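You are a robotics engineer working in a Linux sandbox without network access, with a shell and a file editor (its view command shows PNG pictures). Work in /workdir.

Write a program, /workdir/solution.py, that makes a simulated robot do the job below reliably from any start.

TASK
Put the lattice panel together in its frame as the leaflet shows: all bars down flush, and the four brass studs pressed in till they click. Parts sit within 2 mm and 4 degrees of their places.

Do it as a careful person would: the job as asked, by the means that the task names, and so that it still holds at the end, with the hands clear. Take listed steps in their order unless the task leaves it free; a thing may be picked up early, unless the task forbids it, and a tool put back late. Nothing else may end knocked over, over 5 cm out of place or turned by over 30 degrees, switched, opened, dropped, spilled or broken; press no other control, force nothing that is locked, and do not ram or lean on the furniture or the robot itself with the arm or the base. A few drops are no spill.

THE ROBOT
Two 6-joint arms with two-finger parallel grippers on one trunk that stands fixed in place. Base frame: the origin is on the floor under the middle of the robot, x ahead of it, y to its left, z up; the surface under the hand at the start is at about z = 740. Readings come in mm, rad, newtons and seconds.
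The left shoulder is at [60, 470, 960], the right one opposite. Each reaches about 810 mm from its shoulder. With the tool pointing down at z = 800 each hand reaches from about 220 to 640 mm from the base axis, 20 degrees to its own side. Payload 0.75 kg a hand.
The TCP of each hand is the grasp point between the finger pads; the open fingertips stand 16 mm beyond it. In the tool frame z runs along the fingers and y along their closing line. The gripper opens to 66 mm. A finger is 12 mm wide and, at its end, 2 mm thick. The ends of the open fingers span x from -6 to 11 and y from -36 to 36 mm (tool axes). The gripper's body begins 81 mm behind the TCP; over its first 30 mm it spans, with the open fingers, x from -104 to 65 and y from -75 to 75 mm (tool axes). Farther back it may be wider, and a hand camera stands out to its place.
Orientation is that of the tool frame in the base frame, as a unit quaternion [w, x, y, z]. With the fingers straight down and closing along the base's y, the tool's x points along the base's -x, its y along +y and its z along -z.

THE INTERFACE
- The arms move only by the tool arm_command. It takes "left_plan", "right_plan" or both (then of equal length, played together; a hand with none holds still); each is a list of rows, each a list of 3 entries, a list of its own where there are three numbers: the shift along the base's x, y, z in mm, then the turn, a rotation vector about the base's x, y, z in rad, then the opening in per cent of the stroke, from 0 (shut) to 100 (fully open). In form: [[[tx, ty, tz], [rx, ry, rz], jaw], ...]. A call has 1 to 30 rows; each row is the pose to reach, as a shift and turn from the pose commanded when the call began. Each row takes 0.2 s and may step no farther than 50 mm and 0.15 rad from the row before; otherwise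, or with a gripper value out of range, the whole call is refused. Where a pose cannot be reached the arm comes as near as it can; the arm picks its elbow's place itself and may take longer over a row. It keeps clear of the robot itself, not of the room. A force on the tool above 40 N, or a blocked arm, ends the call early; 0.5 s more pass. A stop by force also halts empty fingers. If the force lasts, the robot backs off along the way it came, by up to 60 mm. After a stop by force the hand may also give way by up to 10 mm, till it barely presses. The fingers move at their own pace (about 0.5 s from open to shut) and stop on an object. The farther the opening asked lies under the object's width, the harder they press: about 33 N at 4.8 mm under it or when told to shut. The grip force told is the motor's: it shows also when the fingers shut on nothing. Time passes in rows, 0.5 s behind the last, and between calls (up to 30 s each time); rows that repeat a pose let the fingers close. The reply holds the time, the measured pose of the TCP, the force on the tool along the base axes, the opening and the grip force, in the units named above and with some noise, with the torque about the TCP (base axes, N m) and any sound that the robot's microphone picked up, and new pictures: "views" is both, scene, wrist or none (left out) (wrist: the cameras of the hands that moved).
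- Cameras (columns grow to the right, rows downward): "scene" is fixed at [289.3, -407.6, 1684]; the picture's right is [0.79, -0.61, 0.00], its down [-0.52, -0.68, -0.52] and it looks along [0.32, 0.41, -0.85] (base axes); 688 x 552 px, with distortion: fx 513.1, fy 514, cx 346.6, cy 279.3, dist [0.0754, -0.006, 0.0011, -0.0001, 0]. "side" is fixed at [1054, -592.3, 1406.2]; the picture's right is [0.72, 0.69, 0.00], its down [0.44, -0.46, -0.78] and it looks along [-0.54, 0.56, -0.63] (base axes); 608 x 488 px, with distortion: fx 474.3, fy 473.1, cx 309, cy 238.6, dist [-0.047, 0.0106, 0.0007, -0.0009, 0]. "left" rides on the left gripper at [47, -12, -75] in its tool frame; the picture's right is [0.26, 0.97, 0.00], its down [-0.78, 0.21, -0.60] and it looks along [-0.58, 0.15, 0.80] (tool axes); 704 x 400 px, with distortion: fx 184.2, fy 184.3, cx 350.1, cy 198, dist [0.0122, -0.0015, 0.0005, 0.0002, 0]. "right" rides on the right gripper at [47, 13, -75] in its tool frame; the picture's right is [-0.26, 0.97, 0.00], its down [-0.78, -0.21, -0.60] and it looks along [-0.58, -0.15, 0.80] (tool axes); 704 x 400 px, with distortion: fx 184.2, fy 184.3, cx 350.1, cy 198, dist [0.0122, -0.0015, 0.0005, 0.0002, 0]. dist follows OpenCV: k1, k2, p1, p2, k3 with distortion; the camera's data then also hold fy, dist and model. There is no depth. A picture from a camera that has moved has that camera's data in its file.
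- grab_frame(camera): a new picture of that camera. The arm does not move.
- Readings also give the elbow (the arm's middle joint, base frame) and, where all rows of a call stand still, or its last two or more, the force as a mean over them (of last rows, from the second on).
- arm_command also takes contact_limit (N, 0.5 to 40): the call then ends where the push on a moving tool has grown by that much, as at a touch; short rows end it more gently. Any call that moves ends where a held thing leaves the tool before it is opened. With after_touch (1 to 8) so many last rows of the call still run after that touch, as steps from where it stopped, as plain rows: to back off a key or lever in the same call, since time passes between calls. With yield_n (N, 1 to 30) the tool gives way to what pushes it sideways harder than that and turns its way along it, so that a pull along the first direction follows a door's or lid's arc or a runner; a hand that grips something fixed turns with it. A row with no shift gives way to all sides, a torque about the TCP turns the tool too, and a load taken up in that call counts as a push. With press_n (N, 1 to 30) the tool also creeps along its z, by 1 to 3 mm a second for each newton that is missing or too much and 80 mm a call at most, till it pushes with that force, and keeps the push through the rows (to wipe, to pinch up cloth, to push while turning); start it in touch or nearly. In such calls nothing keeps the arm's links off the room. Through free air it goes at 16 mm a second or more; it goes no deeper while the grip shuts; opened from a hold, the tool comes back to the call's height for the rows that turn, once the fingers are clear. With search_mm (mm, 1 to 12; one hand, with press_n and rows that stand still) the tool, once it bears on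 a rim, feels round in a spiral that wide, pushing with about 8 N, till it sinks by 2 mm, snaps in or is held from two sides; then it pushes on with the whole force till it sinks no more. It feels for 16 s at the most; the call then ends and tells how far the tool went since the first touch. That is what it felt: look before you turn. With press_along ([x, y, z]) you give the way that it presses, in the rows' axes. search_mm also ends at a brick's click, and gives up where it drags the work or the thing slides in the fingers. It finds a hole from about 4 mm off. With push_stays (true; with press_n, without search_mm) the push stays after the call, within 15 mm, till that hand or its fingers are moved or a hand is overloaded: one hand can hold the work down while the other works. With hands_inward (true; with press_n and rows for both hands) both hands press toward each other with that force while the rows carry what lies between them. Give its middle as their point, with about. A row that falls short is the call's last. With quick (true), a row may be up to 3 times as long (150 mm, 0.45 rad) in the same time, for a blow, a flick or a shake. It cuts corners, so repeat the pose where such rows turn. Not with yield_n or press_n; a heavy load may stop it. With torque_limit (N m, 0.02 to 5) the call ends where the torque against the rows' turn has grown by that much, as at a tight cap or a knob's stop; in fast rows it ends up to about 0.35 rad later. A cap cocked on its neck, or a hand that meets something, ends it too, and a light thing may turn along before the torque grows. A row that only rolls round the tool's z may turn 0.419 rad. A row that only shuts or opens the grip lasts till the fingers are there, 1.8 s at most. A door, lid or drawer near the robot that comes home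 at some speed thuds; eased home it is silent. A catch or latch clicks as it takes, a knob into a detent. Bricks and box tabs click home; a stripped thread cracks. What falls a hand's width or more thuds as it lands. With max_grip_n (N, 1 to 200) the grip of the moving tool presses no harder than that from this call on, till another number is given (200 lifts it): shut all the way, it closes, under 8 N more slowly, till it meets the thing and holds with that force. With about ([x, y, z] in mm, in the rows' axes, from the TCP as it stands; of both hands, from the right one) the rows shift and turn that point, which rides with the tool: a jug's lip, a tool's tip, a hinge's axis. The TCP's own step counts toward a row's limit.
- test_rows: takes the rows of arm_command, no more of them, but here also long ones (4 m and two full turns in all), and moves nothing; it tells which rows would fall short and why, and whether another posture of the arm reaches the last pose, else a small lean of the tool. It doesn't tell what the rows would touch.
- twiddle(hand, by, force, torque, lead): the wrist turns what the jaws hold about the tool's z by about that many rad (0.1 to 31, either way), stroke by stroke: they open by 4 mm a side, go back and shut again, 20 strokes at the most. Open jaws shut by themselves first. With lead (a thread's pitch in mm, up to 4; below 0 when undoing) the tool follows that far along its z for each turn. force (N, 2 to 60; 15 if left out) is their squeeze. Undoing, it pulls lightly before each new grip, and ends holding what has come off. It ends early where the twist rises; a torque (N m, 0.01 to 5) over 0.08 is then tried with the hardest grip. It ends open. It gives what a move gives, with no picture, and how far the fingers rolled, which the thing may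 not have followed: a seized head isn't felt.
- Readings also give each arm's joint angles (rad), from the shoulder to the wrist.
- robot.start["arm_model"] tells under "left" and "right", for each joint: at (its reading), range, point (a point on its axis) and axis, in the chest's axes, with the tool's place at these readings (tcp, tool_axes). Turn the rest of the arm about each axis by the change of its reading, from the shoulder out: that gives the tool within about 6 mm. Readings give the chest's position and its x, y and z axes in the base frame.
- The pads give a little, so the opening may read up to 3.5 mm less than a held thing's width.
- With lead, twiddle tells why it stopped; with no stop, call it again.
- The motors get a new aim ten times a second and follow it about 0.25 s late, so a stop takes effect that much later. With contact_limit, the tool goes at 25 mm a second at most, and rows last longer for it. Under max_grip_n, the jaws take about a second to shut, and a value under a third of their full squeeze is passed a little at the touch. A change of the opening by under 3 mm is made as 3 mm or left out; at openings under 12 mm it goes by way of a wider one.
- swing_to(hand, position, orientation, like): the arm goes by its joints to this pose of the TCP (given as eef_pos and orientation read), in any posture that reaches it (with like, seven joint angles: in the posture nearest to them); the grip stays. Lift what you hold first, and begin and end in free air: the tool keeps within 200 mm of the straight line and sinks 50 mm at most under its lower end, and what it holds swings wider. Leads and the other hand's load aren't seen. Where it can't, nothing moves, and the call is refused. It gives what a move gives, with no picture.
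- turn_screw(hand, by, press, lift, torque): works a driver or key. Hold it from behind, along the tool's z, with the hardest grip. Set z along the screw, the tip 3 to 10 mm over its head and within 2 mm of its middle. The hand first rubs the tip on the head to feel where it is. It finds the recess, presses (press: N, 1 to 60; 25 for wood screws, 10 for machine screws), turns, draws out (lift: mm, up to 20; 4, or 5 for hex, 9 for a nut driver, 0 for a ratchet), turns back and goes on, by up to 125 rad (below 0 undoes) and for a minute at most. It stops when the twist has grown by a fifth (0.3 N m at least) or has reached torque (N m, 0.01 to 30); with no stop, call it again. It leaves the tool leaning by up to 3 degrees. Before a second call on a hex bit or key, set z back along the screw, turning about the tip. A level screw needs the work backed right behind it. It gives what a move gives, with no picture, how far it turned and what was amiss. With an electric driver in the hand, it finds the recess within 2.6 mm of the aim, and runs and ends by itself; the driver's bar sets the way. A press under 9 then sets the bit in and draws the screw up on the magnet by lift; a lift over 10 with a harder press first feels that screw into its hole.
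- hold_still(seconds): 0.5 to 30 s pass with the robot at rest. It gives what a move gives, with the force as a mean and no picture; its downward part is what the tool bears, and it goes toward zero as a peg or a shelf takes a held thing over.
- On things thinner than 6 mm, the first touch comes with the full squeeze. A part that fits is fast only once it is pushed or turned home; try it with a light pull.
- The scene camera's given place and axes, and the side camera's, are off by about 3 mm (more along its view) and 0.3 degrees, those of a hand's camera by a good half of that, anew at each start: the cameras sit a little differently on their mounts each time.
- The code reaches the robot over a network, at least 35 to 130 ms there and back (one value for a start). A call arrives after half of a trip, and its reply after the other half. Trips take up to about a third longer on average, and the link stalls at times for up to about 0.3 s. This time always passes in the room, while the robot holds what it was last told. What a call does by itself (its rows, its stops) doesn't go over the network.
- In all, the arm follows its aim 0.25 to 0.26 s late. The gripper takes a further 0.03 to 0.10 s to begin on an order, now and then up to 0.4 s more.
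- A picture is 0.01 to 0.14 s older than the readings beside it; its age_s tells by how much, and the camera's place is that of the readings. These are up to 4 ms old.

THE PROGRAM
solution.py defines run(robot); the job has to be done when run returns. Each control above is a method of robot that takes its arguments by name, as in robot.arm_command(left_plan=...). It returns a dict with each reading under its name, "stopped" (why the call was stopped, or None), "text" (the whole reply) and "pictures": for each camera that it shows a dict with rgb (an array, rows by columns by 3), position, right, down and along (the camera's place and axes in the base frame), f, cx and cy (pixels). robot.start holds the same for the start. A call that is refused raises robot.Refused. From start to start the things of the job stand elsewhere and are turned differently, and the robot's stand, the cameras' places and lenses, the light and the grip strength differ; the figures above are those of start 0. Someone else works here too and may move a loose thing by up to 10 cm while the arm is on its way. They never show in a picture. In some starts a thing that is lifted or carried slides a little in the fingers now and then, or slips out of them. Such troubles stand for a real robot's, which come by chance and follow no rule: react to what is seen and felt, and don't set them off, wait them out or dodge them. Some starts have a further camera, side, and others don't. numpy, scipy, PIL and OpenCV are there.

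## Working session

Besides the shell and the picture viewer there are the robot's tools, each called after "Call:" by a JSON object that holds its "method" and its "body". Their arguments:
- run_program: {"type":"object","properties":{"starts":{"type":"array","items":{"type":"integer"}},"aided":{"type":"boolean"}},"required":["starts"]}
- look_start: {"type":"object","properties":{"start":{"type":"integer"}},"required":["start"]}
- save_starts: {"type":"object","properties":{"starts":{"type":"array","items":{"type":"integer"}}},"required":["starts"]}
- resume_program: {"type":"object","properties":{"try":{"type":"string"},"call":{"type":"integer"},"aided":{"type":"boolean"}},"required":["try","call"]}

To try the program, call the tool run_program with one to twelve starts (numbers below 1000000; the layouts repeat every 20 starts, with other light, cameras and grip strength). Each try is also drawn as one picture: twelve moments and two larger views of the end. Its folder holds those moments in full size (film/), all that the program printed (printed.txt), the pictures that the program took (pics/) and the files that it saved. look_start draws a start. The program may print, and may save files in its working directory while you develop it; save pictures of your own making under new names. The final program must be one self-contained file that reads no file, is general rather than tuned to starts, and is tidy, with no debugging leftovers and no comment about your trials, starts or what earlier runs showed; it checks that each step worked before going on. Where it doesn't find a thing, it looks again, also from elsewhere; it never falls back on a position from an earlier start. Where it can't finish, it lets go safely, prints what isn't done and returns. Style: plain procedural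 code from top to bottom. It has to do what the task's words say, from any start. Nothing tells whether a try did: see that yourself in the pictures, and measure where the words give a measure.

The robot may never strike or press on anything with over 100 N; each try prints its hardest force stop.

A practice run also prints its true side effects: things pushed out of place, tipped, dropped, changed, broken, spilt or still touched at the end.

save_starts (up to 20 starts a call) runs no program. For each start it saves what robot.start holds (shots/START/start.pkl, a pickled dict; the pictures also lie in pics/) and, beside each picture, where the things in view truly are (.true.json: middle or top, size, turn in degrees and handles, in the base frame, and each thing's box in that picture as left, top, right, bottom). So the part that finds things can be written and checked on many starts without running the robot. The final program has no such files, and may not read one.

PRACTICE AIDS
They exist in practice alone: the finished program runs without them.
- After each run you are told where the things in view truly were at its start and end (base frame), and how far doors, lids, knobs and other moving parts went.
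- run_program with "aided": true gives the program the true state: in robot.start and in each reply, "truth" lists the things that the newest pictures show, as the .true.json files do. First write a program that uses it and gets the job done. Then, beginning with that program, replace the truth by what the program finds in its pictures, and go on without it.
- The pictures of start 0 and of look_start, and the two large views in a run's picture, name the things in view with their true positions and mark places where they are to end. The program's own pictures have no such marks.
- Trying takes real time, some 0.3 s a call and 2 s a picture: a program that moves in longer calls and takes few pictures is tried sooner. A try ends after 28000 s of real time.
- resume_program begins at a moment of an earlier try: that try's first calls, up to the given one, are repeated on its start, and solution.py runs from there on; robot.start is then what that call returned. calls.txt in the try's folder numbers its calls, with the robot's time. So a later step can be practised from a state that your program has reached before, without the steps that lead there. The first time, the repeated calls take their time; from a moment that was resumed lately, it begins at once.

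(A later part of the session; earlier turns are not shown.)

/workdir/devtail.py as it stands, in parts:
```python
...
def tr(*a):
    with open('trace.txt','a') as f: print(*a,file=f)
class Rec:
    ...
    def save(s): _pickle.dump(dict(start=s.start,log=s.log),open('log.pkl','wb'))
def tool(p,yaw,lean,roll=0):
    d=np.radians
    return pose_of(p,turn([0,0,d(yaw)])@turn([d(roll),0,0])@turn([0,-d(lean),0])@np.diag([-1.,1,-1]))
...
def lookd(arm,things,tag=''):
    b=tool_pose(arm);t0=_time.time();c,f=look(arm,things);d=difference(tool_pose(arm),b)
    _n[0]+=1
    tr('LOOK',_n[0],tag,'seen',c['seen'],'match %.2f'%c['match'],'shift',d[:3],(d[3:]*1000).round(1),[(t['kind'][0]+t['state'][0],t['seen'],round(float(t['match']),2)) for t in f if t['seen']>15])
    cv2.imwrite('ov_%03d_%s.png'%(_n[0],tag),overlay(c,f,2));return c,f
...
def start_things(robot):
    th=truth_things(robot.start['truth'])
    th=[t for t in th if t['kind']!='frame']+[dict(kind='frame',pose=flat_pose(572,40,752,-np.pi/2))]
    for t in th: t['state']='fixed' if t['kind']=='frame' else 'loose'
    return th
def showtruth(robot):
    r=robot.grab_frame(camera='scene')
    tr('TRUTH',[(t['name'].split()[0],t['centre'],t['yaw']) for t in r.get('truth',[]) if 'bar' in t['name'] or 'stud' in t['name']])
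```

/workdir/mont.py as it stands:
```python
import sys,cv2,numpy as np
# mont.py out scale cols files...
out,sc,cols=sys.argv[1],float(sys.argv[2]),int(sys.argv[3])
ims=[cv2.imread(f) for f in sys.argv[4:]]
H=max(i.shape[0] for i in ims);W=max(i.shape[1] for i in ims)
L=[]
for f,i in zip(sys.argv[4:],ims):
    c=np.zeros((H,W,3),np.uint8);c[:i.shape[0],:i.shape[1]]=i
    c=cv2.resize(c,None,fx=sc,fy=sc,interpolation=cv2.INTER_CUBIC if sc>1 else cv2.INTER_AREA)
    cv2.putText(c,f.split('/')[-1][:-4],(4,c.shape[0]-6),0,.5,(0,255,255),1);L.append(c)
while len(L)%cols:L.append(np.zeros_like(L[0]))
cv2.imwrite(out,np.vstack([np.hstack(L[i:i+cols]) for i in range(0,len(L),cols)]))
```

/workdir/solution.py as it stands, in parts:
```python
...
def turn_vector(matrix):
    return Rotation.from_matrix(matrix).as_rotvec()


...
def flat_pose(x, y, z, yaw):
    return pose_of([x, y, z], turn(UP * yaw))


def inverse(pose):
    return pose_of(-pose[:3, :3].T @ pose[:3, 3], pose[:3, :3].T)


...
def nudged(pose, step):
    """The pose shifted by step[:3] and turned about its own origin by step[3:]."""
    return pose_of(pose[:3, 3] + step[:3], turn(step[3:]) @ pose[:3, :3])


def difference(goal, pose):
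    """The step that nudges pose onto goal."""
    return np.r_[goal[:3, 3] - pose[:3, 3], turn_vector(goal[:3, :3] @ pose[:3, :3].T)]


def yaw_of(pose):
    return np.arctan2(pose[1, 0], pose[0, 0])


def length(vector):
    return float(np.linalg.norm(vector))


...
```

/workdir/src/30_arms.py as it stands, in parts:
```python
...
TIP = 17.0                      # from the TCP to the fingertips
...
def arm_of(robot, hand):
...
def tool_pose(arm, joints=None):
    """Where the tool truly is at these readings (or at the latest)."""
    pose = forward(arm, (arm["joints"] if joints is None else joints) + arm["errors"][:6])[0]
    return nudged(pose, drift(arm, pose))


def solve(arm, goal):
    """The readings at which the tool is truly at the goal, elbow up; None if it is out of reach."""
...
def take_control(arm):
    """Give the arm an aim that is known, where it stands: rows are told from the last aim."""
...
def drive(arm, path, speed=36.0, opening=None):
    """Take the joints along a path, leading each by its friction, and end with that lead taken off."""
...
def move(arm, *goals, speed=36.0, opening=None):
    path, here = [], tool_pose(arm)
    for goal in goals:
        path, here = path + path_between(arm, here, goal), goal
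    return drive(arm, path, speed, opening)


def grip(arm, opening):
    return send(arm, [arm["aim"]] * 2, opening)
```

View /workdir/pics/k.png

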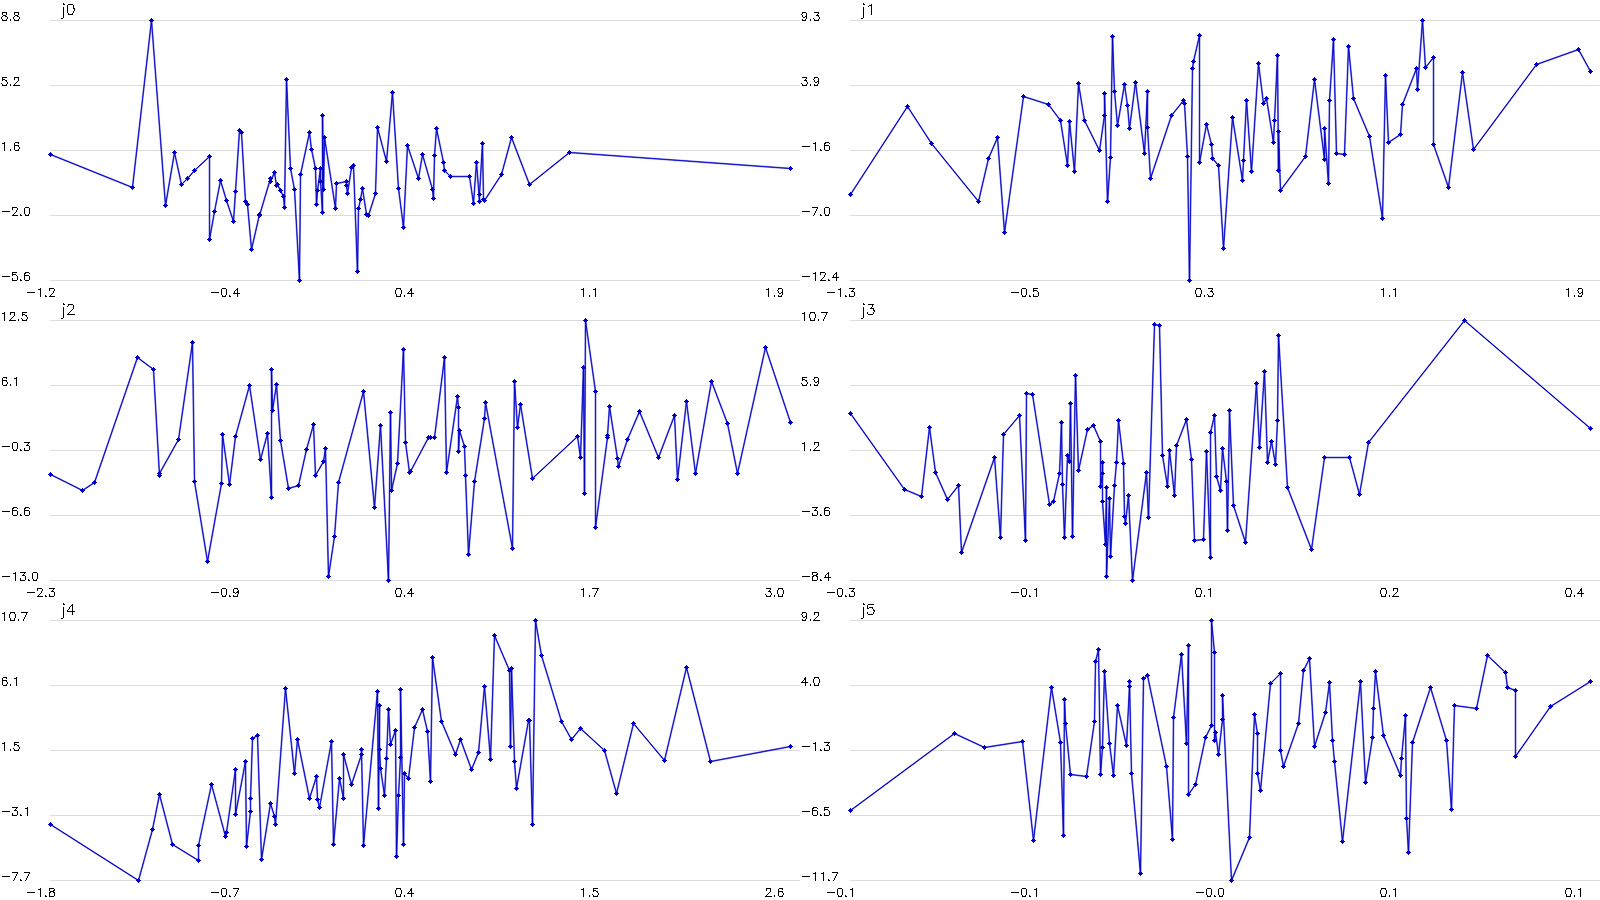

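```bash
cd /workdir; sed -i 's/^SAG = .*/SAG = np.array([0.0, 3.9, 2.8, 8.0, 7.0, 0.0]) * 1e-5         # rad for each mm of lever/' src/30_arms.py
cat >> devtail.py <<'E'
def settle_d(a,goal,n=5,tol=0.8,gain=0.4):
    for i in range(n):
        d=difference(tool_pose(a),goal)
        if length(d[:2])<tol and abs(d[2])<1.5 and length(d[3:])<0.006: break
        q=solve(a,goal);drive(a,[q]);a['lag']+=gain*(a['joints']-q)
    d=difference(tool_pose(a),goal);tr('  settled',i,'d',d[:3],(d[3:]*1000).round(1),'F',a['force'],'gap',a['gap'])
def tipgrasp(x,z,heading,lean,roll=0):
    T=tool([x,0,z],heading,lean,roll);T[:3,3]-=T[:3,2]*TIP;return T
def up(T,z): return nudged(T,np.array([0,0,z,0,0,0.]))
def rel(A,B):
    d=inverse(B)@A;return 'p %s r %s'%(d[:3,3].round(2),(turn_vector(d[:3,:3])*1000).round(1))
E
cat > exp6.py <<'E'
def run(robot):
    robot=Rec(robot)
    try:
        things=start_things(robot);frame=things[-1]
        a=arm_of(robot,'right');take_control(a)
        move(a,tool([450,-150,900],30,10),opening=32);lookd(a,things,'cal')
        move(a,tool([509,-44,830],90,25));lookd(a,things,'cal')
        move(a,tool([520,-150,830],10,25));lookd(a,things,'cal')
        for slot,k,lean in ((509,1,27),(551,2,30)):
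            bar=max([t for t in things if t['kind']=='long' and t['state']=='loose'],key=lambda t:t['pose'][1,3])
            G=tipgrasp(-42*k,2,0,lean)
            move(a,up(bar['pose']@G,60),up(bar['pose']@G,25),opening=32);lookd(a,things,'hover')
            settle_d(a,up(bar['pose']@G,16));move(a,bar['pose']@G);settle_d(a,bar['pose']@G);lookd(a,things,'down')
            tr('tool in bar vs plan',rel(tool_pose(a),bar['pose']@G))
            grip(a,0);tr('gap',a['gap'],a['reply']['right_grip_force'],a['force'],'tool',rel(tool_pose(a),bar['pose']@G))
            bar.update(state='held',arm=a,grip=inverse(tool_pose(a))@bar['pose'])
            lookd(a,things,'gripped');tr('grip',rel(inverse(bar['grip']),G))
            move(a,up(tool_pose(a),50));lookd(a,things,'lifted');tr('grip',rel(inverse(bar['grip']),G),a['gap']);showtruth(robot)
            S=frame['pose']@flat_pose(0,slot-572,0,np.pi)
            move(a,up(S@G,60));lookd(a,things,'over');tr('grip',rel(inverse(bar['grip']),G),'bar',rel(bar['pose'],S))
            for z in (30,26,21,14,9,5):
                move(a,up(S,z)@inverse(bar['grip']))
                if z>24: settle_d(a,up(S,z)@inverse(bar['grip']))
                lookd(a,things,'z%d'%z);tr(z,'grip',rel(inverse(bar['grip']),G),'bar',rel(bar['pose'],S),a['force'])
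            showtruth(robot)
            grip(a,24);bar.update(state='set',arm=None);bar['pose']=up(S,2);lookd(a,things,'open');tr('bar',rel(bar['pose'],S))
            move(a,up(tool_pose(a),50));lookd(a,things,'clear');tr('bar',rel(bar['pose'],S));showtruth(robot)
    finally: robot.save()
E
cat src/[0-4]*.py devtail.py exp6.py > solution.py
```

```text
(no output)
```

Call:
{"method": "run_program", "body": {"starts": [3], "aided": true}}

```text
start 3: the program ran to its end; ended at 98 s after 96 calls; force stops 0; side effects: none; picture: runs/009_start3/film.png
truly, at the start (base frame, mm): long teak bar middle [604.0, -181.0, 752.0], turned -3.0 degrees; long teak bar middle [585.0, -221.0, 752.0], turned 1.0 degrees; long teak bar middle [586.0, -265.0, 752.0], turned 0.0 degrees; long teak bar middle [620.0, -320.0, 752.0], turned 3.0 degrees; short ash bar middle [448.0, 380.0, 752.0], turned -77.0 degrees; short ash bar middle [533.0, 420.0, 752.0], turned -89.0 degrees; short ash bar middle [576.0, 347.0, 752.0], turned -91.0 degrees; short ash bar middle [612.0, 369.0, 752.0], turned -90.0 degrees; short ash bar middle [649.0, 353.0, 752.0], turned -93.0 degrees; short ash bar middle [702.0, 376.0, 752.0], turned -89.0 degrees; brass stud middle [509.0, -380.0, 758.0], turned -90.0 degrees; brass stud middle [561.0, -380.0, 758.0], turned -90.0 degrees; brass stud middle [613.0, -380.0, 758.0], turned -90.0 degrees; brass stud middle [665.0, -380.0, 758.0], turned -90.0 degrees; lattice frame middle [572.0, 40.0, 752.0], turned -90.0 degrees
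truly, at the end (base frame, mm): long teak bar middle [596.0, -183.0, 752.0], turned -5.0 degrees; long teak bar middle [583.0, -221.0, 752.0], turned 0.0 degrees; long teak bar middle [586.0, -265.0, 752.0], turned 0.0 degrees; long teak bar middle [620.0, -320.0, 752.0], turned 3.0 degrees; short ash bar middle [448.0, 380.0, 752.0], turned -77.0 degrees; short ash bar middle [533.0, 420.0, 752.0], turned -89.0 degrees; short ash bar middle [576.0, 347.0, 752.0], turned -91.0 degrees; short ash bar middle [612.0, 369.0, 752.0], turned -90.0 degrees; short ash bar middle [649.0, 353.0, 752.0], turned -93.0 degrees; short ash bar middle [702.0, 376.0, 752.0], turned -89.0 degrees; brass stud middle [509.0, -380.0, 758.0], turned -90.0 degrees; brass stud middle [561.0, -380.0, 758.0], turned -90.0 degrees; brass stud middle [613.0, -380.0, 758.0], turned -90.0 degrees; brass stud middle [665.0, -380.0, 758.0], turned -90.0 degrees; lattice frame middle [572.0, 40.0, 752.0], turned -90.0 degrees; leaflet middle [838.0, 68.0, 873.0], turned -93.0 degrees
```

```bash
cd /workdir; cut -c1-200 runs/009*/trace.txt
```

```text
LOOK 1 cal seen 1217 match 0.81 shift [-0.47  0.93  1.9 ] [ -3.9 -22.4 -68.7] [('ll', 53, 0.92), ('ll', 134, 0.87), ('ll', 177, 0.84), ('ll', 178, 0.9), ('sl', 68, 0.82), ('sl', 75, 0.93), ('sl', 16, 
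LOOK 2 cal seen 803 match 0.72 shift [ 2.17 -0.69 -1.14] [-0.9  2.8 -3.5] [('sl', 34, 0.53), ('sl', 26, 0.58), ('sl', 28, 0.61), ('sl', 20, 0.8), ('ff', 675, 0.74)]
LOOK 3 cal seen 1499 match 0.73 shift [-1.24  0.04 -0.25] [-2.3 -0.6  2.9] [('ll', 227, 0.61), ('ll', 234, 0.83), ('ll', 284, 0.85), ('ll', 255, 0.69), ('sl', 23, 0.87), ('sl', 62, 0.84), ('sl', 36, 0
LOOK 4 hover seen 1451 match 0.74 shift [ 0.15  0.32 -0.22] [ 2.  -0.3 -0.4] [('ll', 302, 0.67), ('ll', 279, 0.78), ('ll', 268, 0.79), ('ll', 217, 0.73), ('sl', 22, 0.18), ('sl', 34, 0.18), ('ff', 327
  settled 2 d [-0.16  0.64  0.31] [2.8 0.5 0.8] F [-0.1 -0.4  0. ] gap 31.9
  settled 2 d [-0.38 -0.59 -0.59] [-1.2  1.8 -0.3] F [-2.9 -1.5 -0.6] gap 31.9
LOOK 5 down seen 1194 match 0.67 shift [ 0.11  0.09 -0.44] [-1.6 -2.  -0.9] [('ll', 305, 0.55), ('ll', 262, 0.7), ('ll', 189, 0.74), ('ll', 114, 0.59), ('sl', 37, 0.14), ('ff', 287, 0.81)]
tool in bar vs plan p [ 0.75 -0.96  0.76] r [ 3.8 -0.3  1.4]
gap 13.2 33.0 [-0.7 -2.1  0.7] tool p [ 0.87 -1.08  0.66] r [5.  0.2 0.5]
LOOK 6 gripped seen 1176 match 0.68 shift [ 0.2  -0.01  0.05] [-0.1 -0.5 -0.6] [('lh', 205, 0.56), ('ll', 248, 0.67), ('ll', 179, 0.73), ('ll', 132, 0.55), ('sl', 36, 0.17), ('ff', 367, 0.82)]
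grip p [ 0.66 -0.09  1.12] r [ 8.2 -0.4  3.9]
LOOK 7 lifted seen 1461 match 0.68 shift [-0.2   0.1   0.11] [0.5 2.9 1.3] [('lh', 142, 0.09), ('ll', 216, 0.81), ('ll', 287, 0.79), ('ll', 247, 0.72), ('sl', 38, 0.16), ('sl', 31, 0.23), ('sl', 27, 0
grip p [ 0.66 -0.09  1.12] r [ 8.2 -0.4  3.9] 0.0
TRUTH [('long', [596.0, -183.0, 752.0], -5.0), ('long', [585.0, -221.0, 752.0], 1.0), ('long', [586.0, -265.0, 752.0], 0.0), ('long', [620.0, -320.0, 752.0], 3.0), ('short', [448.0, 380.0, 752.0], -77
LOOK 8 over seen 668 match 0.56 shift [ 0.27 -0.1  -0.27] [-0.6 -0.9 -0.6] [('lh', 155, 0.0), ('ff', 513, 0.73)]
grip p [ 0.66 -0.09  1.12] r [ 8.2 -0.4  3.9] bar p [-0.74  0.75 61.86] r [4.4 5.5 4.3]
  settled 4 d [-0.86 -0.24 -1.89] [-0.9  5.1  1. ] F [ 1.7  1.7 -2.2] gap 0.0
LOOK 9 z30 seen 582 match 0.60 shift [-0.04 -0.08  0.16] [ 1.2  0.4 -0.2] [('lh', 157, 0.0), ('ff', 425, 0.82)]
30 grip p [ 0.66 -0.09  1.12] r [ 8.2 -0.4  3.9] bar p [-0.19  1.05 28.23] r [4.9 0.7 1. ] [ 1.7  1.7 -2.2]
  settled 4 d [-0.2  -0.98 -0.79] [-3.9 -1.2  0.3] F [-7.7 -7.1 -0.9] gap 0.0
LOOK 10 z26 seen 576 match 0.60 shift [ 0.07  0.14 -0.32] [-0.5 -0.7  0.2] [('lh', 156, 0.0), ('ff', 420, 0.83)]
26 grip p [ 0.66 -0.09  1.12] r [ 8.2 -0.4  3.9] bar p [-0.96  0.18 24.93] r [-1.5  4.8  0.6] [-7.7 -7.1 -0.9]
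LOOK 11 z21 seen 571 match 0.61 shift [-0.24 -0.11 -0.06] [-0.1  0.9  0.2] [('lh', 157, 0.0), ('ff', 414, 0.85)]
21 grip p [ 0.66 -0.09  1.12] r [ 8.2 -0.4  3.9] bar p [ 0.21 -1.67 23.24] r [-7.5  0.2 -3.8] [-4.  -2.9  0.6]
LOOK 12 z14 seen 554 match 0.61 shift [0.11 0.19 0.27] [ 0.3 -1.5 -0.4] [('lh', 157, 0.0), ('ff', 397, 0.85)]
14 grip p [ 0.66 -0.09  1.12] r [ 8.2 -0.4  3.9] bar p [ 0.4  -1.51 16.07] r [-5.4 -0.5 -2.5] [ 0.5  0.4 -0.4]
LOOK 13 z9 seen 559 match 0.58 shift [ 0.14 -0.01 -0.02] [ 0.4  0.4 -0.3] [('lh', 156, 0.0), ('ff', 403, 0.8)]
9 grip p [ 0.66 -0.09  1.12] r [ 8.2 -0.4  3.9] bar p [ 0.54 -0.68 13.26] r [-6.9 -4.6 -1.6] [-2.4 -2.   0.3]
LOOK 14 z5 seen 557 match 0.59 shift [-0.19 -0.06  0.09] [-1.1  1.3  0.9] [('lh', 157, 0.0), ('ff', 400, 0.82)]
5 grip p [ 0.66 -0.09  1.12] r [ 8.2 -0.4  3.9] bar p [-0.12  0.49  7.31] r [ 0.4  0.3 -0.8] [-7.4 -6.7  1. ]
TRUTH [('long', [596.0, -183.0, 752.0], -5.0), ('long', [585.0, -221.0, 752.0], 1.0), ('long', [586.0, -265.0, 752.0], 0.0), ('long', [620.0, -320.0, 752.0], 3.0), ('short', [448.0, 380.0, 752.0], -77
LOOK 15 open seen 769 match 0.48 shift [ 0.03 -0.04  0.03] [ 0.2 -0.8 -0.3] [('ls', 292, 0.02), ('sl', 27, 0.52), ('sl', 21, 0.76), ('sl', 17, 0.82), ('ff', 402, 0.78)]
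bar p [0. 0. 2.] r [0. 0. 0.]
LOOK 16 clear seen 863 match 0.54 shift [-0.07  0.02 -0.05] [ 0.6  0.  -0.7] [('ls', 243, 0.01), ('sl', 33, 0.58), ('sl', 27, 0.63), ('sl', 24, 0.67), ('ff', 529, 0.77)]
bar p [0. 0. 2.] r [0. 0. 0.]
TRUTH [('long', [596.0, -183.0, 752.0], -5.0), ('long', [585.0, -221.0, 752.0], 1.0), ('long', [586.0, -265.0, 752.0], 0.0), ('long', [620.0, -320.0, 752.0], 3.0), ('short', [448.0, 380.0, 752.0], -77
LOOK 17 hover seen 1146 match 0.63 shift [-0.32 -0.34 -0.53] [-1.   0.7  0.2] [('ls', 140, 0.03), ('ll', 309, 0.75), ('ll', 224, 0.83), ('ll', 135, 0.71), ('sl', 37, 0.14), ('ff', 295, 0.68)]
  settled 4 d [0.74 0.01 1.08] [-0.4 -3.4 -1.4] F [-3.3 -3.   1.7] gap 31.9
  settled 0 d [-0.36 -0.01 -1.44] [ 0.2  2.5 -1.1] F [ 0.7  0.2 -0.2] gap 31.9
LOOK 18 down seen 931 match 0.58 shift [ 0.25 -0.07 -0.02] [-0.4  0.3 -0.4] [('ls', 73, 0.1), ('ll', 282, 0.65), ('ll', 201, 0.66), ('ll', 104, 0.74), ('sl', 29, 0.1), ('ff', 242, 0.57)]
tool in bar vs plan p [ 1.17 -0.24  1.01] r [1.4 2.8 2. ]
gap 13.0 33.3 [-0.5 -0.9  0.1] tool p [ 1.11 -0.07  0.82] r [ 3.3  1.  -1.5]
LOOK 19 gripped seen 933 match 0.60 shift [-0.05 -0.19  0.2 ] [ 0.9 -0.2  0.8] [('ls', 77, 0.04), ('lh', 175, 0.7), ('ll', 186, 0.73), ('ll', 92, 0.72), ('sl', 38, 0.13), ('ff', 365, 0.63)]
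grip p [ 0.82 -0.17  1.33] r [-2.6  0.7  1. ]
LOOK 20 lifted seen 1129 match 0.60 shift [-0.26  0.08 -0.28] [ 0.2 -0.8  1.1] [('ls', 148, 0.02), ('lh', 111, 0.26), ('ll', 182, 0.82), ('ll', 163, 0.71), ('sl', 34, 0.26), ('sl', 27, 0.22), ('ff', 4
grip p [ 0.82 -0.17  1.33] r [-2.6  0.7  1. ] 0.0
TRUTH [('long', [596.0, -183.0, 752.0], -5.0), ('long', [583.0, -221.0, 752.0], 0.0), ('long', [586.0, -265.0, 752.0], 0.0), ('long', [620.0, -320.0, 752.0], 3.0), ('short', [448.0, 380.0, 752.0], -77
LOOK 21 over seen 916 match 0.52 shift [0.15 0.22 0.12] [-0.   2.3 -0.2] [('ls', 197, 0.0), ('lh', 119, 0.0), ('ff', 600, 0.8)]
grip p [ 0.82 -0.17  1.33] r [-2.6  0.7  1. ] bar p [-0.97 -2.27 63.79] r [-7.8 -2.6 -6.5]
  settled 4 d [-0.17 -0.72 -0.21] [-5.2  1.3  3.9] F [-1.8 -1.4 -1.5] gap 0.0
LOOK 22 z30 seen 925 match 0.52 shift [0.14 0.05 0.06] [-0.3 -1.2 -0.7] [('ls', 166, 0.0), ('lh', 124, 0.01), ('ff', 635, 0.76)]
30 grip p [ 0.82 -0.17  1.33] r [-2.6  0.7  1. ] bar p [-0.9   0.36 29.23] r [-0.2  5.4  3.1] [-1.8 -1.4 -1.5]
  settled 4 d [-0.86 -0.23  0.95] [-1.5  0.2  2.2] F [ 2.6  2.1 -0.4] gap 0.0
LOOK 23 z26 seen 916 match 0.55 shift [ 0.17 -0.24  0.02] [ 0.7  1.  -0.1] [('ls', 160, 0.0), ('lh', 122, 0.07), ('ff', 634, 0.79)]
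26 grip p [ 0.82 -0.17  1.33] r [-2.6  0.7  1. ] bar p [-0.35  1.1  26.72] r [-0.   1.4  2.1] [ 2.6  2.1 -0.4]
LOOK 24 z21 seen 924 match 0.53 shift [-0.18  0.14 -0.27] [-0.3 -0.4  0.1] [('ls', 163, 0.0), ('lh', 121, 0.01), ('ff', 640, 0.77)]
21 grip p [ 0.82 -0.17  1.33] r [-2.6  0.7  1. ] bar p [ 0.26 -2.32 25.8 ] r [-9.5 -2.7 -5.4] [ 8.5  5.6 -1.1]
LOOK 25 z14 seen 907 match 0.56 shift [-0.08  0.11  0.2 ] [ 0.3 -0.9 -1. ] [('ls', 130, 0.02), ('lh', 125, 0.07), ('ff', 652, 0.76)]
14 grip p [ 0.82 -0.17  1.33] r [-2.6  0.7  1. ] bar p [-0.41 -2.17 17.72] r [-8.7 -0.2 -4.6] [ 6.8  4.9 -0.9]
LOOK 26 z9 seen 904 match 0.55 shift [ 0.23 -0.2  -0.08] [-0.  -0.1 -1. ] [('ls', 131, 0.02), ('lh', 125, 0.02), ('ff', 648, 0.77)]
9 grip p [ 0.82 -0.17  1.33] r [-2.6  0.7  1. ] bar p [ 1.53 -1.56 15.64] r [-11.5  -7.2   3.7] [-0.1  0.3  1. ]
LOOK 27 z5 seen 878 match 0.60 shift [-0.24  0.21  0.07] [ 0.5 -0.7  0.6] [('ls', 117, 0.03), ('lh', 116, 0.1), ('ff', 645, 0.79)]
5 grip p [ 0.82 -0.17  1.33] r [-2.6  0.7  1. ] bar p [ 0.91 -1.59  7.85] r [-2.8 -2.4  0.2] [-2.8 -1.9  0.6]
TRUTH [('long', [596.0, -183.0, 752.0], -5.0), ('long', [583.0, -221.0, 752.0], 0.0), ('long', [586.0, -265.0, 752.0], 0.0), ('long', [620.0, -320.0, 752.0], 3.0), ('short', [448.0, 380.0, 752.0], -77
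LOOK 28 open seen 1066 match 0.49 shift [ 0.13 -0.15 -0.02] [-1.   1.1  1. ] [('ls', 113, 0.04), ('ls', 259, 0.03), ('sl', 17, 0.53), ('sl', 16, 0.5), ('ff', 623, 0.76)]
bar p [0. 0. 2.] r [0. 0. 0.]
LOOK 29 clear seen 1187 match 0.46 shift [0. 0. 0.] [0. 0. 0.] [('ls', 180, 0.0), ('ls', 269, 0.0), ('sl', 33, 0.61), ('sl', 26, 0.62), ('sl', 23, 0.52), ('ff', 637, 0.76)]
bar p [0. 0. 2.] r [0. 0. 0.]
TRUTH [('long', [596.0, -183.0, 752.0], -5.0), ('long', [583.0, -221.0, 752.0], 0.0), ('long', [586.0, -265.0, 752.0], 0.0), ('long', [620.0, -320.0, 752.0], 3.0), ('short', [448.0, 380.0, 752.0], -77
```

```bash
cd /workdir; R=runs/009_start3; python mont.py pics/a.png 0.7 2 $R/ov_005*.png $R/ov_006*.png $R/ov_007*.png $R/ov_019*.png; python - <<'E'
import pickle
D=pickle.load(open('/workdir/runs/009_start3/log.pkl','rb'))
for i,e in enumerate(D['log'][:30]):
    r=e['r']
    if e['call']=='arm_command' and i>14: print(i,len(e['args']['right_plan']),r['text'][:900].replace('\n',' | '),'\n')
E
```

```text
15 2 t: 21.2 | left_eef_pos: [339.0, 99.2, 987.9] | left_orientation: [-0.007, 0.001, 1.0, 0.008] | left_contact_force: [0.2, -0.9, -1.1] | left_mean force: [0.41, -0.62, 0.26] | left_wrist_torque: [0.03, 0.03, 0.02] | left_opening: 65.9 | left_grip_force: 0.1 | left_joint angles: [0.925, 0.391, 0.0, 1.269, 0.002, 1.503, 0.922] | left_elbow: [161.9, 335.0, 1215.0] | right_eef_pos: [554.7, -183.2, 766.5] | right_orientation: [0.221, 0.002, 0.975, -0.014] | right_contact_force: [-0.7, -2.1, 0.7] | right_mean force: [-1.97, -1.51, -0.19] | right_wrist_torque: [0.07, -0.1, 0.04] | right_opening: 13.2 | right_grip_force: 33.0 | right_joint angles: [0.621, 0.815, 0.0, 1.382, -0.475, 0.644, 0.965] | right_elbow: [271.0, -319.0, 1121.8] | right joints allow a turn about the tool's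 z of: [2.094, -4.014] | chest position: [0.0, 0.2, 960.1] | chest axes: [[1.0, 0.0, 0.0], [0.0, 1.0, 0.0], [0.0, 0.0, 1.0]] 

17 4 t: 22.9 | left_eef_pos: [339.0, 99.2, 987.9] | left_orientation: [-0.007, 0.001, 1.0, 0.008] | left_contact_force: [0.0, -1.4, -0.1] | left_wrist_torque: [0.01, -0.02, 0.03] | left_opening: 65.9 | left_grip_force: 0.0 | left_joint angles: [0.925, 0.391, 0.0, 1.271, 0.003, 1.503, 0.922] | left_elbow: [161.9, 335.0, 1215.0] | right_eef_pos: [554.4, -183.0, 812.4] | right_orientation: [0.217, 0.003, 0.976, -0.014] | right_contact_force: [0.8, 0.8, -1.1] | right_wrist_torque: [0.01, -0.01, -0.04] | right_opening: 0.0 | right_grip_force: 25.8 | right_joint angles: [0.621, 0.73, 0.0, 1.368, -0.412, 0.742, 0.89] | right_elbow: [259.0, -328.1, 1143.9] | right joints allow a turn about the tool's z of: [2.094, -3.84] | chest position: [0.0, 0.2, 960.1] | chest axes: [[1.0, 0.0, 0.0], [0.0, 1.0, 0.0], [0.0, 0.0, 1.0]] | stopped in row 4 (right hand): the held thing left the tool; the commanded pose is now the measured one 

21 18 t: 28.3 | left_eef_pos: [339.0, 99.2, 987.9] | left_orientation: [-0.007, 0.001, 1.0, 0.008] | left_contact_force: [0.3, -1.0, 0.9] | left_wrist_torque: [0.01, -0.01, 0.03] | left_opening: 65.9 | left_grip_force: 0.1 | left_joint angles: [0.925, 0.391, 0.0, 1.271, 0.003, 1.501, 0.922] | left_elbow: [161.9, 335.0, 1215.0] | right_eef_pos: [509.2, -11.5, 832.5] | right_orientation: [-0.171, 0.71, -0.661, -0.172] | right_contact_force: [-6.5, -5.3, 0.1] | right_wrist_torque: [-0.02, 0.11, 0.04] | right_opening: 0.0 | right_grip_force: 25.7 | right_joint angles: [0.679, 1.021, 0.0, 0.742, 0.435, 1.112, -1.107] | right_elbow: [283.0, -290.0, 1066.1] | right joints allow a turn about the tool's z of: [4.014, -1.92] | chest position: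 [0.0, 0.2, 960.1] | chest axes: [[1.0, 0.0, 0.0], [0.0, 1.0, 0.0], [0.0, 0.0, 1.0]] 

23 3 t: 29.8 | left_eef_pos: [339.0, 99.3, 987.9] | left_orientation: [-0.007, 0.001, 1.0, 0.008] | left_contact_force: [-0.2, -0.1, 0.5] | left_wrist_torque: [0.05, -0.03, 0.02] | left_opening: 65.9 | left_grip_force: 0.0 | left_joint angles: [0.925, 0.391, 0.0, 1.271, 0.003, 1.501, 0.922] | left_elbow: [161.9, 335.0, 1215.0] | right_eef_pos: [510.5, -10.9, 799.5] | right_orientation: [-0.173, 0.708, -0.664, -0.17] | right_contact_force: [-3.2, -2.4, 0.7] | right_wrist_torque: [-0.12, 0.04, 0.03] | right_opening: 0.0 | right_grip_force: 25.9 | right_joint angles: [0.679, 1.068, 0.0, 0.761, 0.445, 1.045, -1.133] | right_elbow: [287.0, -287.1, 1051.9] | right joints allow a turn about the tool's z of: [4.189, -1.92] | chest position: [0.0, 0.2, 960.1] | chest axes: [[1.0, 0.0, 0.0], [0.0, 1.0, 0.0], [0.0, 0.0, 1.0]] 

24 3 t: 31.0 | left_eef_pos: [339.0, 99.3, 987.9] | left_orientation: [-0.007, 0.001, 1.0, 0.008] | left_contact_force: [0.7, -0.5, -0.1] | left_wrist_torque: [0.02, 0.0, 0.01] | left_opening: 65.9 | left_grip_force: 0.1 | left_joint angles: [0.925, 0.391, 0.0, 1.271, 0.003, 1.501, 0.922] | left_elbow: [161.9, 335.0, 1215.0] | right_eef_pos: [510.7, -11.2, 797.9] | right_orientation: [-0.174, 0.707, -0.664, -0.169] | right_contact_force: [8.8, 6.0, -1.6] | right_wrist_torque: [0.01, 0.11, 0.03] | right_opening: 0.0 | right_grip_force: 25.7 | right_joint angles: [0.679, 1.068, 0.0, 0.768, 0.447, 1.035, -1.134] | right_elbow: [287.0, -287.1, 1051.9] | right joints allow a turn about the tool's z of: [4.189, -1.92] | chest position: [0.0, 0.2, 960.1] | chest axes: [[1.0, 0.0, 0.0], [0.0, 1.0, 0.0], [0.0, 0.0, 1.0]] 

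25 3 t: 32.1 | left_eef_pos: [339.0, 99.3, 987.9] | left_orientation: [-0.007, 0.001, 1.0, 0.008] | left_contact_force: [0.2, -0.4, 0.4] | left_wrist_torque: [0.08, -0.01, 0.02] | left_opening: 65.9 | left_grip_force: 0.1 | left_joint angles: [0.925, 0.391, 0.0, 1.271, 0.003, 1.501, 0.922] | left_elbow: [161.9, 335.0, 1215.0] | right_eef_pos: [508.7, -12.6, 794.4] | right_orientation: [-0.169, 0.707, -0.665, -0.171] | right_contact_force: [0.0, -0.1, -1.1] | right_wrist_torque: [-0.02, -0.05, -0.03] | right_opening: 0.0 | right_grip_force: 25.9 | right_joint angles: [0.679, 1.066, 0.0, 0.78, 0.447, 1.035, -1.134] | right_elbow: [286.9, -287.0, 1053.2] | right joints allow a turn about the tool's z of: [4.189, -1.92] | chest position: [0.0, 0.2, 960.1] | chest axes: [[1.0, 0.0, 0.0], [0.0, 1.0, 0.0], [0.0, 0.0, 1.0]] 

26 3 t: 33.3 | left_eef_pos: [339.0, 99.3, 987.9] | left_orientation: [-0.007, 0.001, 1.0, 0.008] | left_contact_force: [0.2, -0.7, -0.4] | left_wrist_torque: [0.01, -0.02, 0.01] | left_opening: 65.9 | left_grip_force: 0.2 | left_joint angles: [0.925, 0.391, 0.0, 1.271, 0.003, 1.501, 0.922] | left_elbow: [161.9, 335.0, 1215.0] | right_eef_pos: [511.0, -9.4, 802.1] | right_orientation: [-0.176, 0.707, -0.663, -0.172] | right_contact_force: [1.9, 2.7, -1.2] | right_wrist_torque: [0.01, 0.12, -0.02] | right_opening: 0.0 | right_grip_force: 25.3 | right_joint angles: [0.679, 1.066, 0.0, 0.757, 0.452, 1.045, -1.134] | right_elbow: [286.9, -287.0, 1053.2] | right joints allow a turn about the tool's z of: [4.189, -1.92] | chest position: [0.0, 0.2, 960.1] | chest axes: [[1.0, 0.0, 0.0], [0.0, 1.0, 0.0], [0.0, 0.0, 1.0]] 

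27 3 t: 34.5 | left_eef_pos: [339.1, 99.3, 987.9] | left_orientation: [-0.007, 0.001, 1.0, 0.008] | left_contact_force: [0.4, -1.1, 0.1] | left_wrist_torque: [0.01, -0.02, 0.03] | left_opening: 65.9 | left_grip_force: 0.0 | left_joint angles: [0.925, 0.391, 0.0, 1.271, 0.003, 1.501, 0.922] | left_elbow: [161.9, 335.0, 1215.0] | right_eef_pos: [509.0, -12.0, 795.5] | right_orientation: [-0.172, 0.708, -0.663, -0.171] | right_contact_force: [9.5, 7.5, -1.9] | right_wrist_torque: [-0.11, 0.05, -0.04] | right_opening: 0.0 | right_grip_force: 25.6 | right_joint angles: [0.679, 1.066, 0.0, 0.778, 0.45, 1.033, -1.14] | right_elbow: [286.9, -287.0, 1053.2] | right joints allow a turn about the tool's z of: [4.189, -1.92] | chest position: [0.0, 0.2, 960.1] | chest axes: [[1.0, 0.0, 0.0], [0.0, 1.0, 0.0], [0.0, 0.0, 1.0]] 

28 3 t: 35.8 | left_eef_pos: [339.1, 99.3, 987.9] | left_orientation: [-0.007, 0.001, 1.0, 0.008] | left_contact_force: [0.7, -0.4, 0.9] | left_wrist_torque: [0.05, 0.0, 0.01] | left_opening: 65.9 | left_grip_force: 0.1 | left_joint angles: [0.925, 0.391, 0.0, 1.271, 0.003, 1.501, 0.922] | left_elbow: [161.9, 335.0, 1215.0] | right_eef_pos: [508.8, -10.9, 798.9] | right_orientation: [-0.173, 0.708, -0.663, -0.173] | right_contact_force: [1.7, 1.7, -2.2] | right_wrist_torque: [0.1, 0.01, -0.08] | right_opening: 0.0 | right_grip_force: 25.7 | right_joint angles: [0.679, 1.065, 0.0, 0.773, 0.456, 1.04, -1.14] | right_elbow: [287.0, -287.0, 1054.0] | right joints allow a turn about the tool's z of: [4.189, -1.92] | chest position: [0.0, 0.2, 960.1] | chest axes: [[1.0, 0.0, 0.0], [0.0, 1.0, 0.0], [0.0, 0.0, 1.0]] 
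```

View /workdir/pics/a.png

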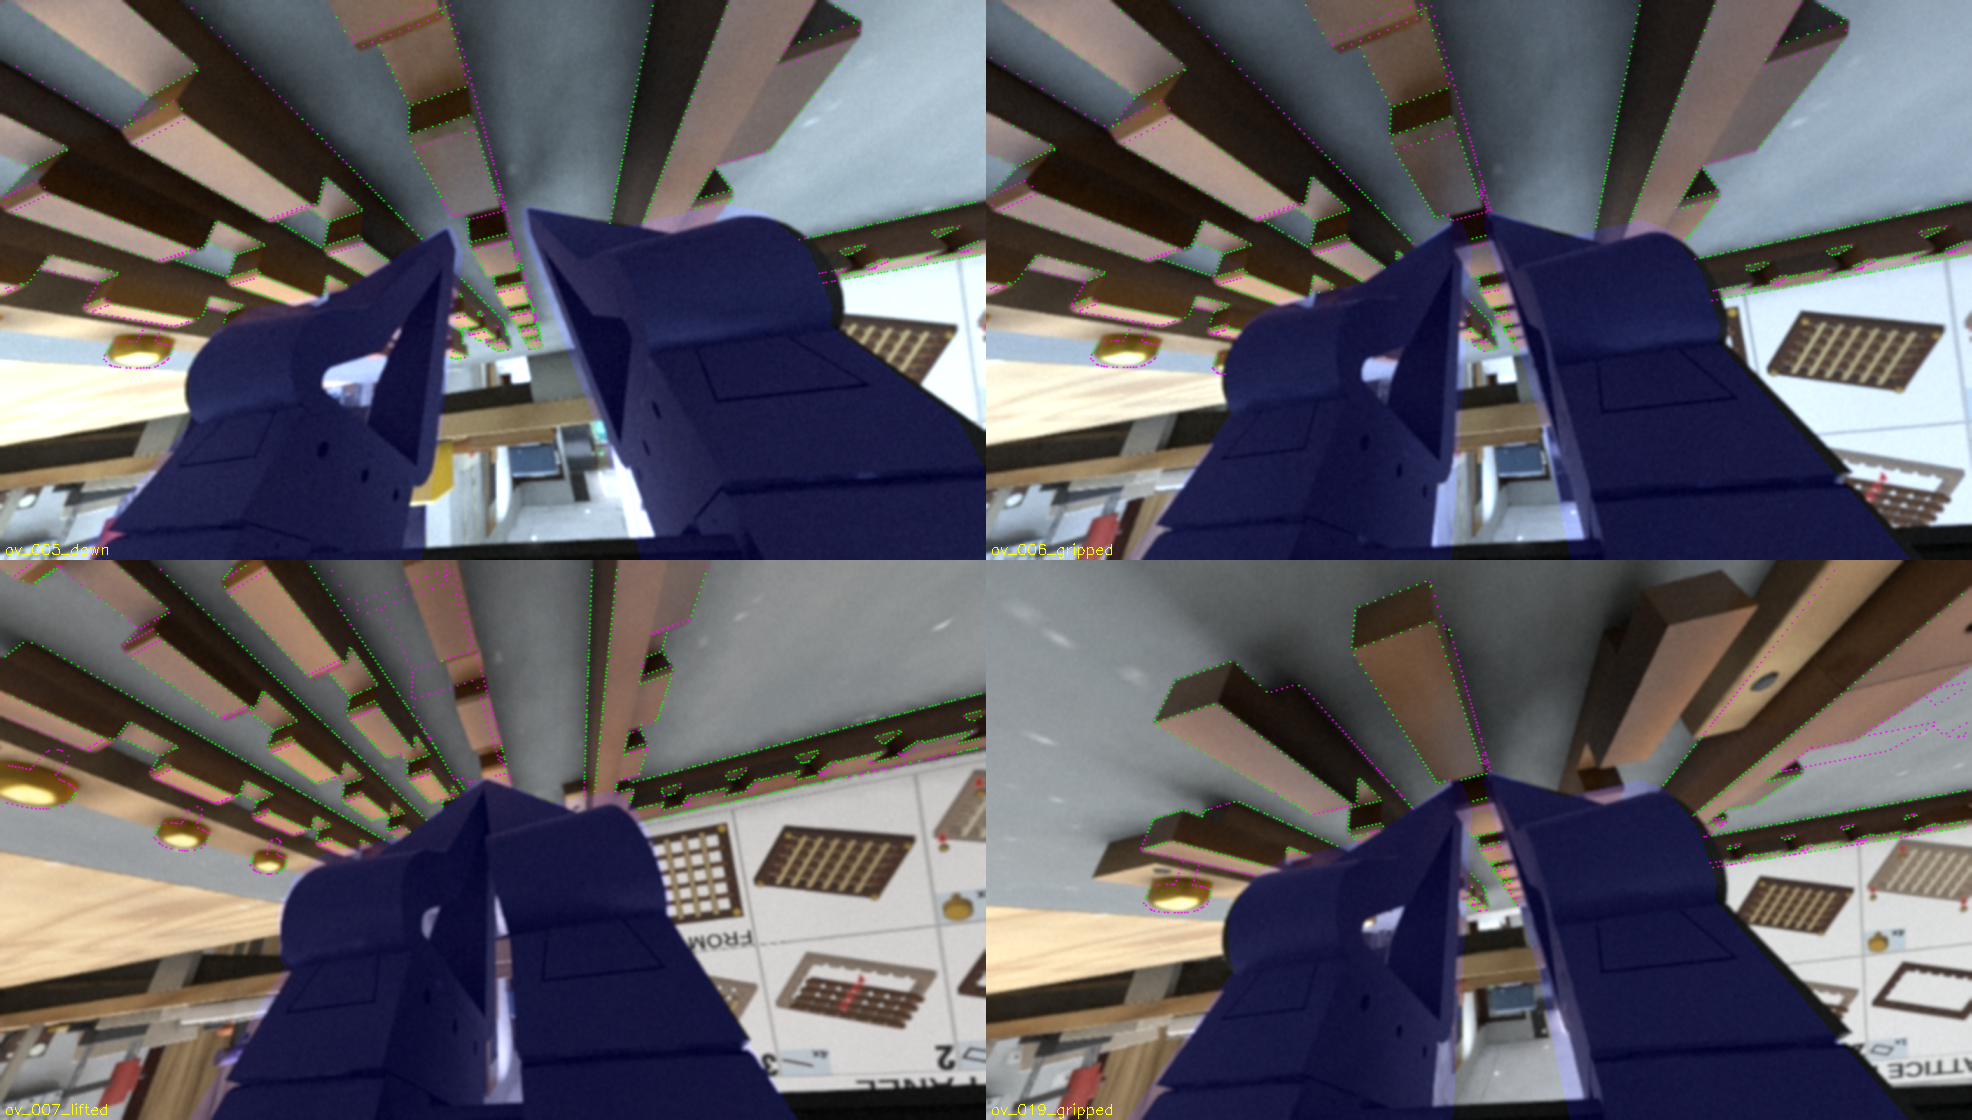

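```bash
cd /workdir; cat > exp7.py <<'E'
def run(robot):
    robot=Rec(robot)
    try:
        things=start_things(robot);frame=things[-1]
        a=arm_of(robot,'right');take_control(a)
        move(a,tool([450,-150,900],30,10),opening=32);lookd(a,things,'cal')
        move(a,tool([509,-44,830],90,25));lookd(a,things,'cal')
        move(a,tool([520,-150,830],10,25));lookd(a,things,'cal')
        bar=max([t for t in things if t['kind']=='long' and t['state']=='loose'],key=lambda t:t['pose'][1,3])
        for k,lean,z in ((0,20,-7),(1,27,-7),(2,30,-7),(0,20,2),(1,27,2)):
            tr('=== k',k,'lean',lean,'z',z)
            G=tipgrasp(-42*k,z,0,lean)
            move(a,up(bar['pose']@G,35),opening=32);lookd(a,things,'hover')
            move(a,bar['pose']@G);settle_d(a,bar['pose']@G)
            grip(a,0);tr('gap',a['gap'],a['reply']['right_grip_force'],a['force'],'tool',rel(tool_pose(a),bar['pose']@G))
            bar.update(state='held',arm=a,grip=inverse(tool_pose(a))@bar['pose']);T=tool_pose(a);B=bar['pose']
            lookd(a,things,'gripped');tr('grip',rel(inverse(bar['grip']),G))
            for h in (5,10,16,25,0):
                ok=move(a,up(T,h),speed=5);lookd(a,things,'lift%d'%h);tr(h,ok,'grip',rel(inverse(bar['grip']),G),'bar',rel(bar['pose'],B),a['gap'])
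                if h==25: robot.grab_frame(camera='side')
                if not ok:break
            grip(a,32);bar.update(state='loose',arm=None,pose=flat_pose(*B[:2,3],752,yaw_of(B)));move(a,up(T,40));lookd(a,things,'clear');showtruth(robot)
    finally: robot.save()
E
cat src/[0-4]*.py devtail.py exp7.py > solution.py
```

```text
(no output)
```

Call:
{"method": "run_program", "body": {"starts": [3], "aided": true}}

```text
start 3: the program ran to its end; ended at 109 s after 116 calls; force stops 0; side effects: none; picture: runs/010_start3/film.png
truly, at the start (base frame, mm): long teak bar middle [604.0, -181.0, 752.0], turned -3.0 degrees; long teak bar middle [585.0, -221.0, 752.0], turned 1.0 degrees; long teak bar middle [586.0, -265.0, 752.0], turned 0.0 degrees; long teak bar middle [620.0, -320.0, 752.0], turned 3.0 degrees; short ash bar middle [448.0, 380.0, 752.0], turned -77.0 degrees; short ash bar middle [533.0, 420.0, 752.0], turned -89.0 degrees; short ash bar middle [576.0, 347.0, 752.0], turned -91.0 degrees; short ash bar middle [612.0, 369.0, 752.0], turned -90.0 degrees; short ash bar middle [649.0, 353.0, 752.0], turned -93.0 degrees; short ash bar middle [702.0, 376.0, 752.0], turned -89.0 degrees; brass stud middle [509.0, -380.0, 758.0], turned -90.0 degrees; brass stud middle [561.0, -380.0, 758.0], turned -90.0 degrees; brass stud middle [613.0, -380.0, 758.0], turned -90.0 degrees; brass stud middle [665.0, -380.0, 758.0], turned -90.0 degrees; lattice frame middle [572.0, 40.0, 752.0], turned -90.0 degrees
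truly, at the end (base frame, mm): long teak bar middle [605.0, -174.0, 752.0], turned -2.0 degrees; long teak bar middle [585.0, -221.0, 752.0], turned 1.0 degrees; long teak bar middle [586.0, -265.0, 752.0], turned 0.0 degrees; long teak bar middle [620.0, -320.0, 752.0], turned 3.0 degrees; short ash bar middle [448.0, 380.0, 752.0], turned -77.0 degrees; short ash bar middle [533.0, 420.0, 752.0], turned -89.0 degrees; short ash bar middle [576.0, 347.0, 752.0], turned -91.0 degrees; short ash bar middle [612.0, 369.0, 752.0], turned -90.0 degrees; short ash bar middle [649.0, 353.0, 752.0], turned -93.0 degrees; short ash bar middle [702.0, 376.0, 752.0], turned -89.0 degrees; brass stud middle [509.0, -380.0, 758.0], turned -90.0 degrees; brass stud middle [561.0, -380.0, 758.0], turned -90.0 degrees; brass stud middle [613.0, -380.0, 758.0], turned -90.0 degrees; brass stud middle [665.0, -380.0, 758.0], turned -90.0 degrees; lattice frame middle [572.0, 40.0, 752.0], turned -90.0 degrees; leaflet middle [838.0, 68.0, 873.0], turned -93.0 degrees
```

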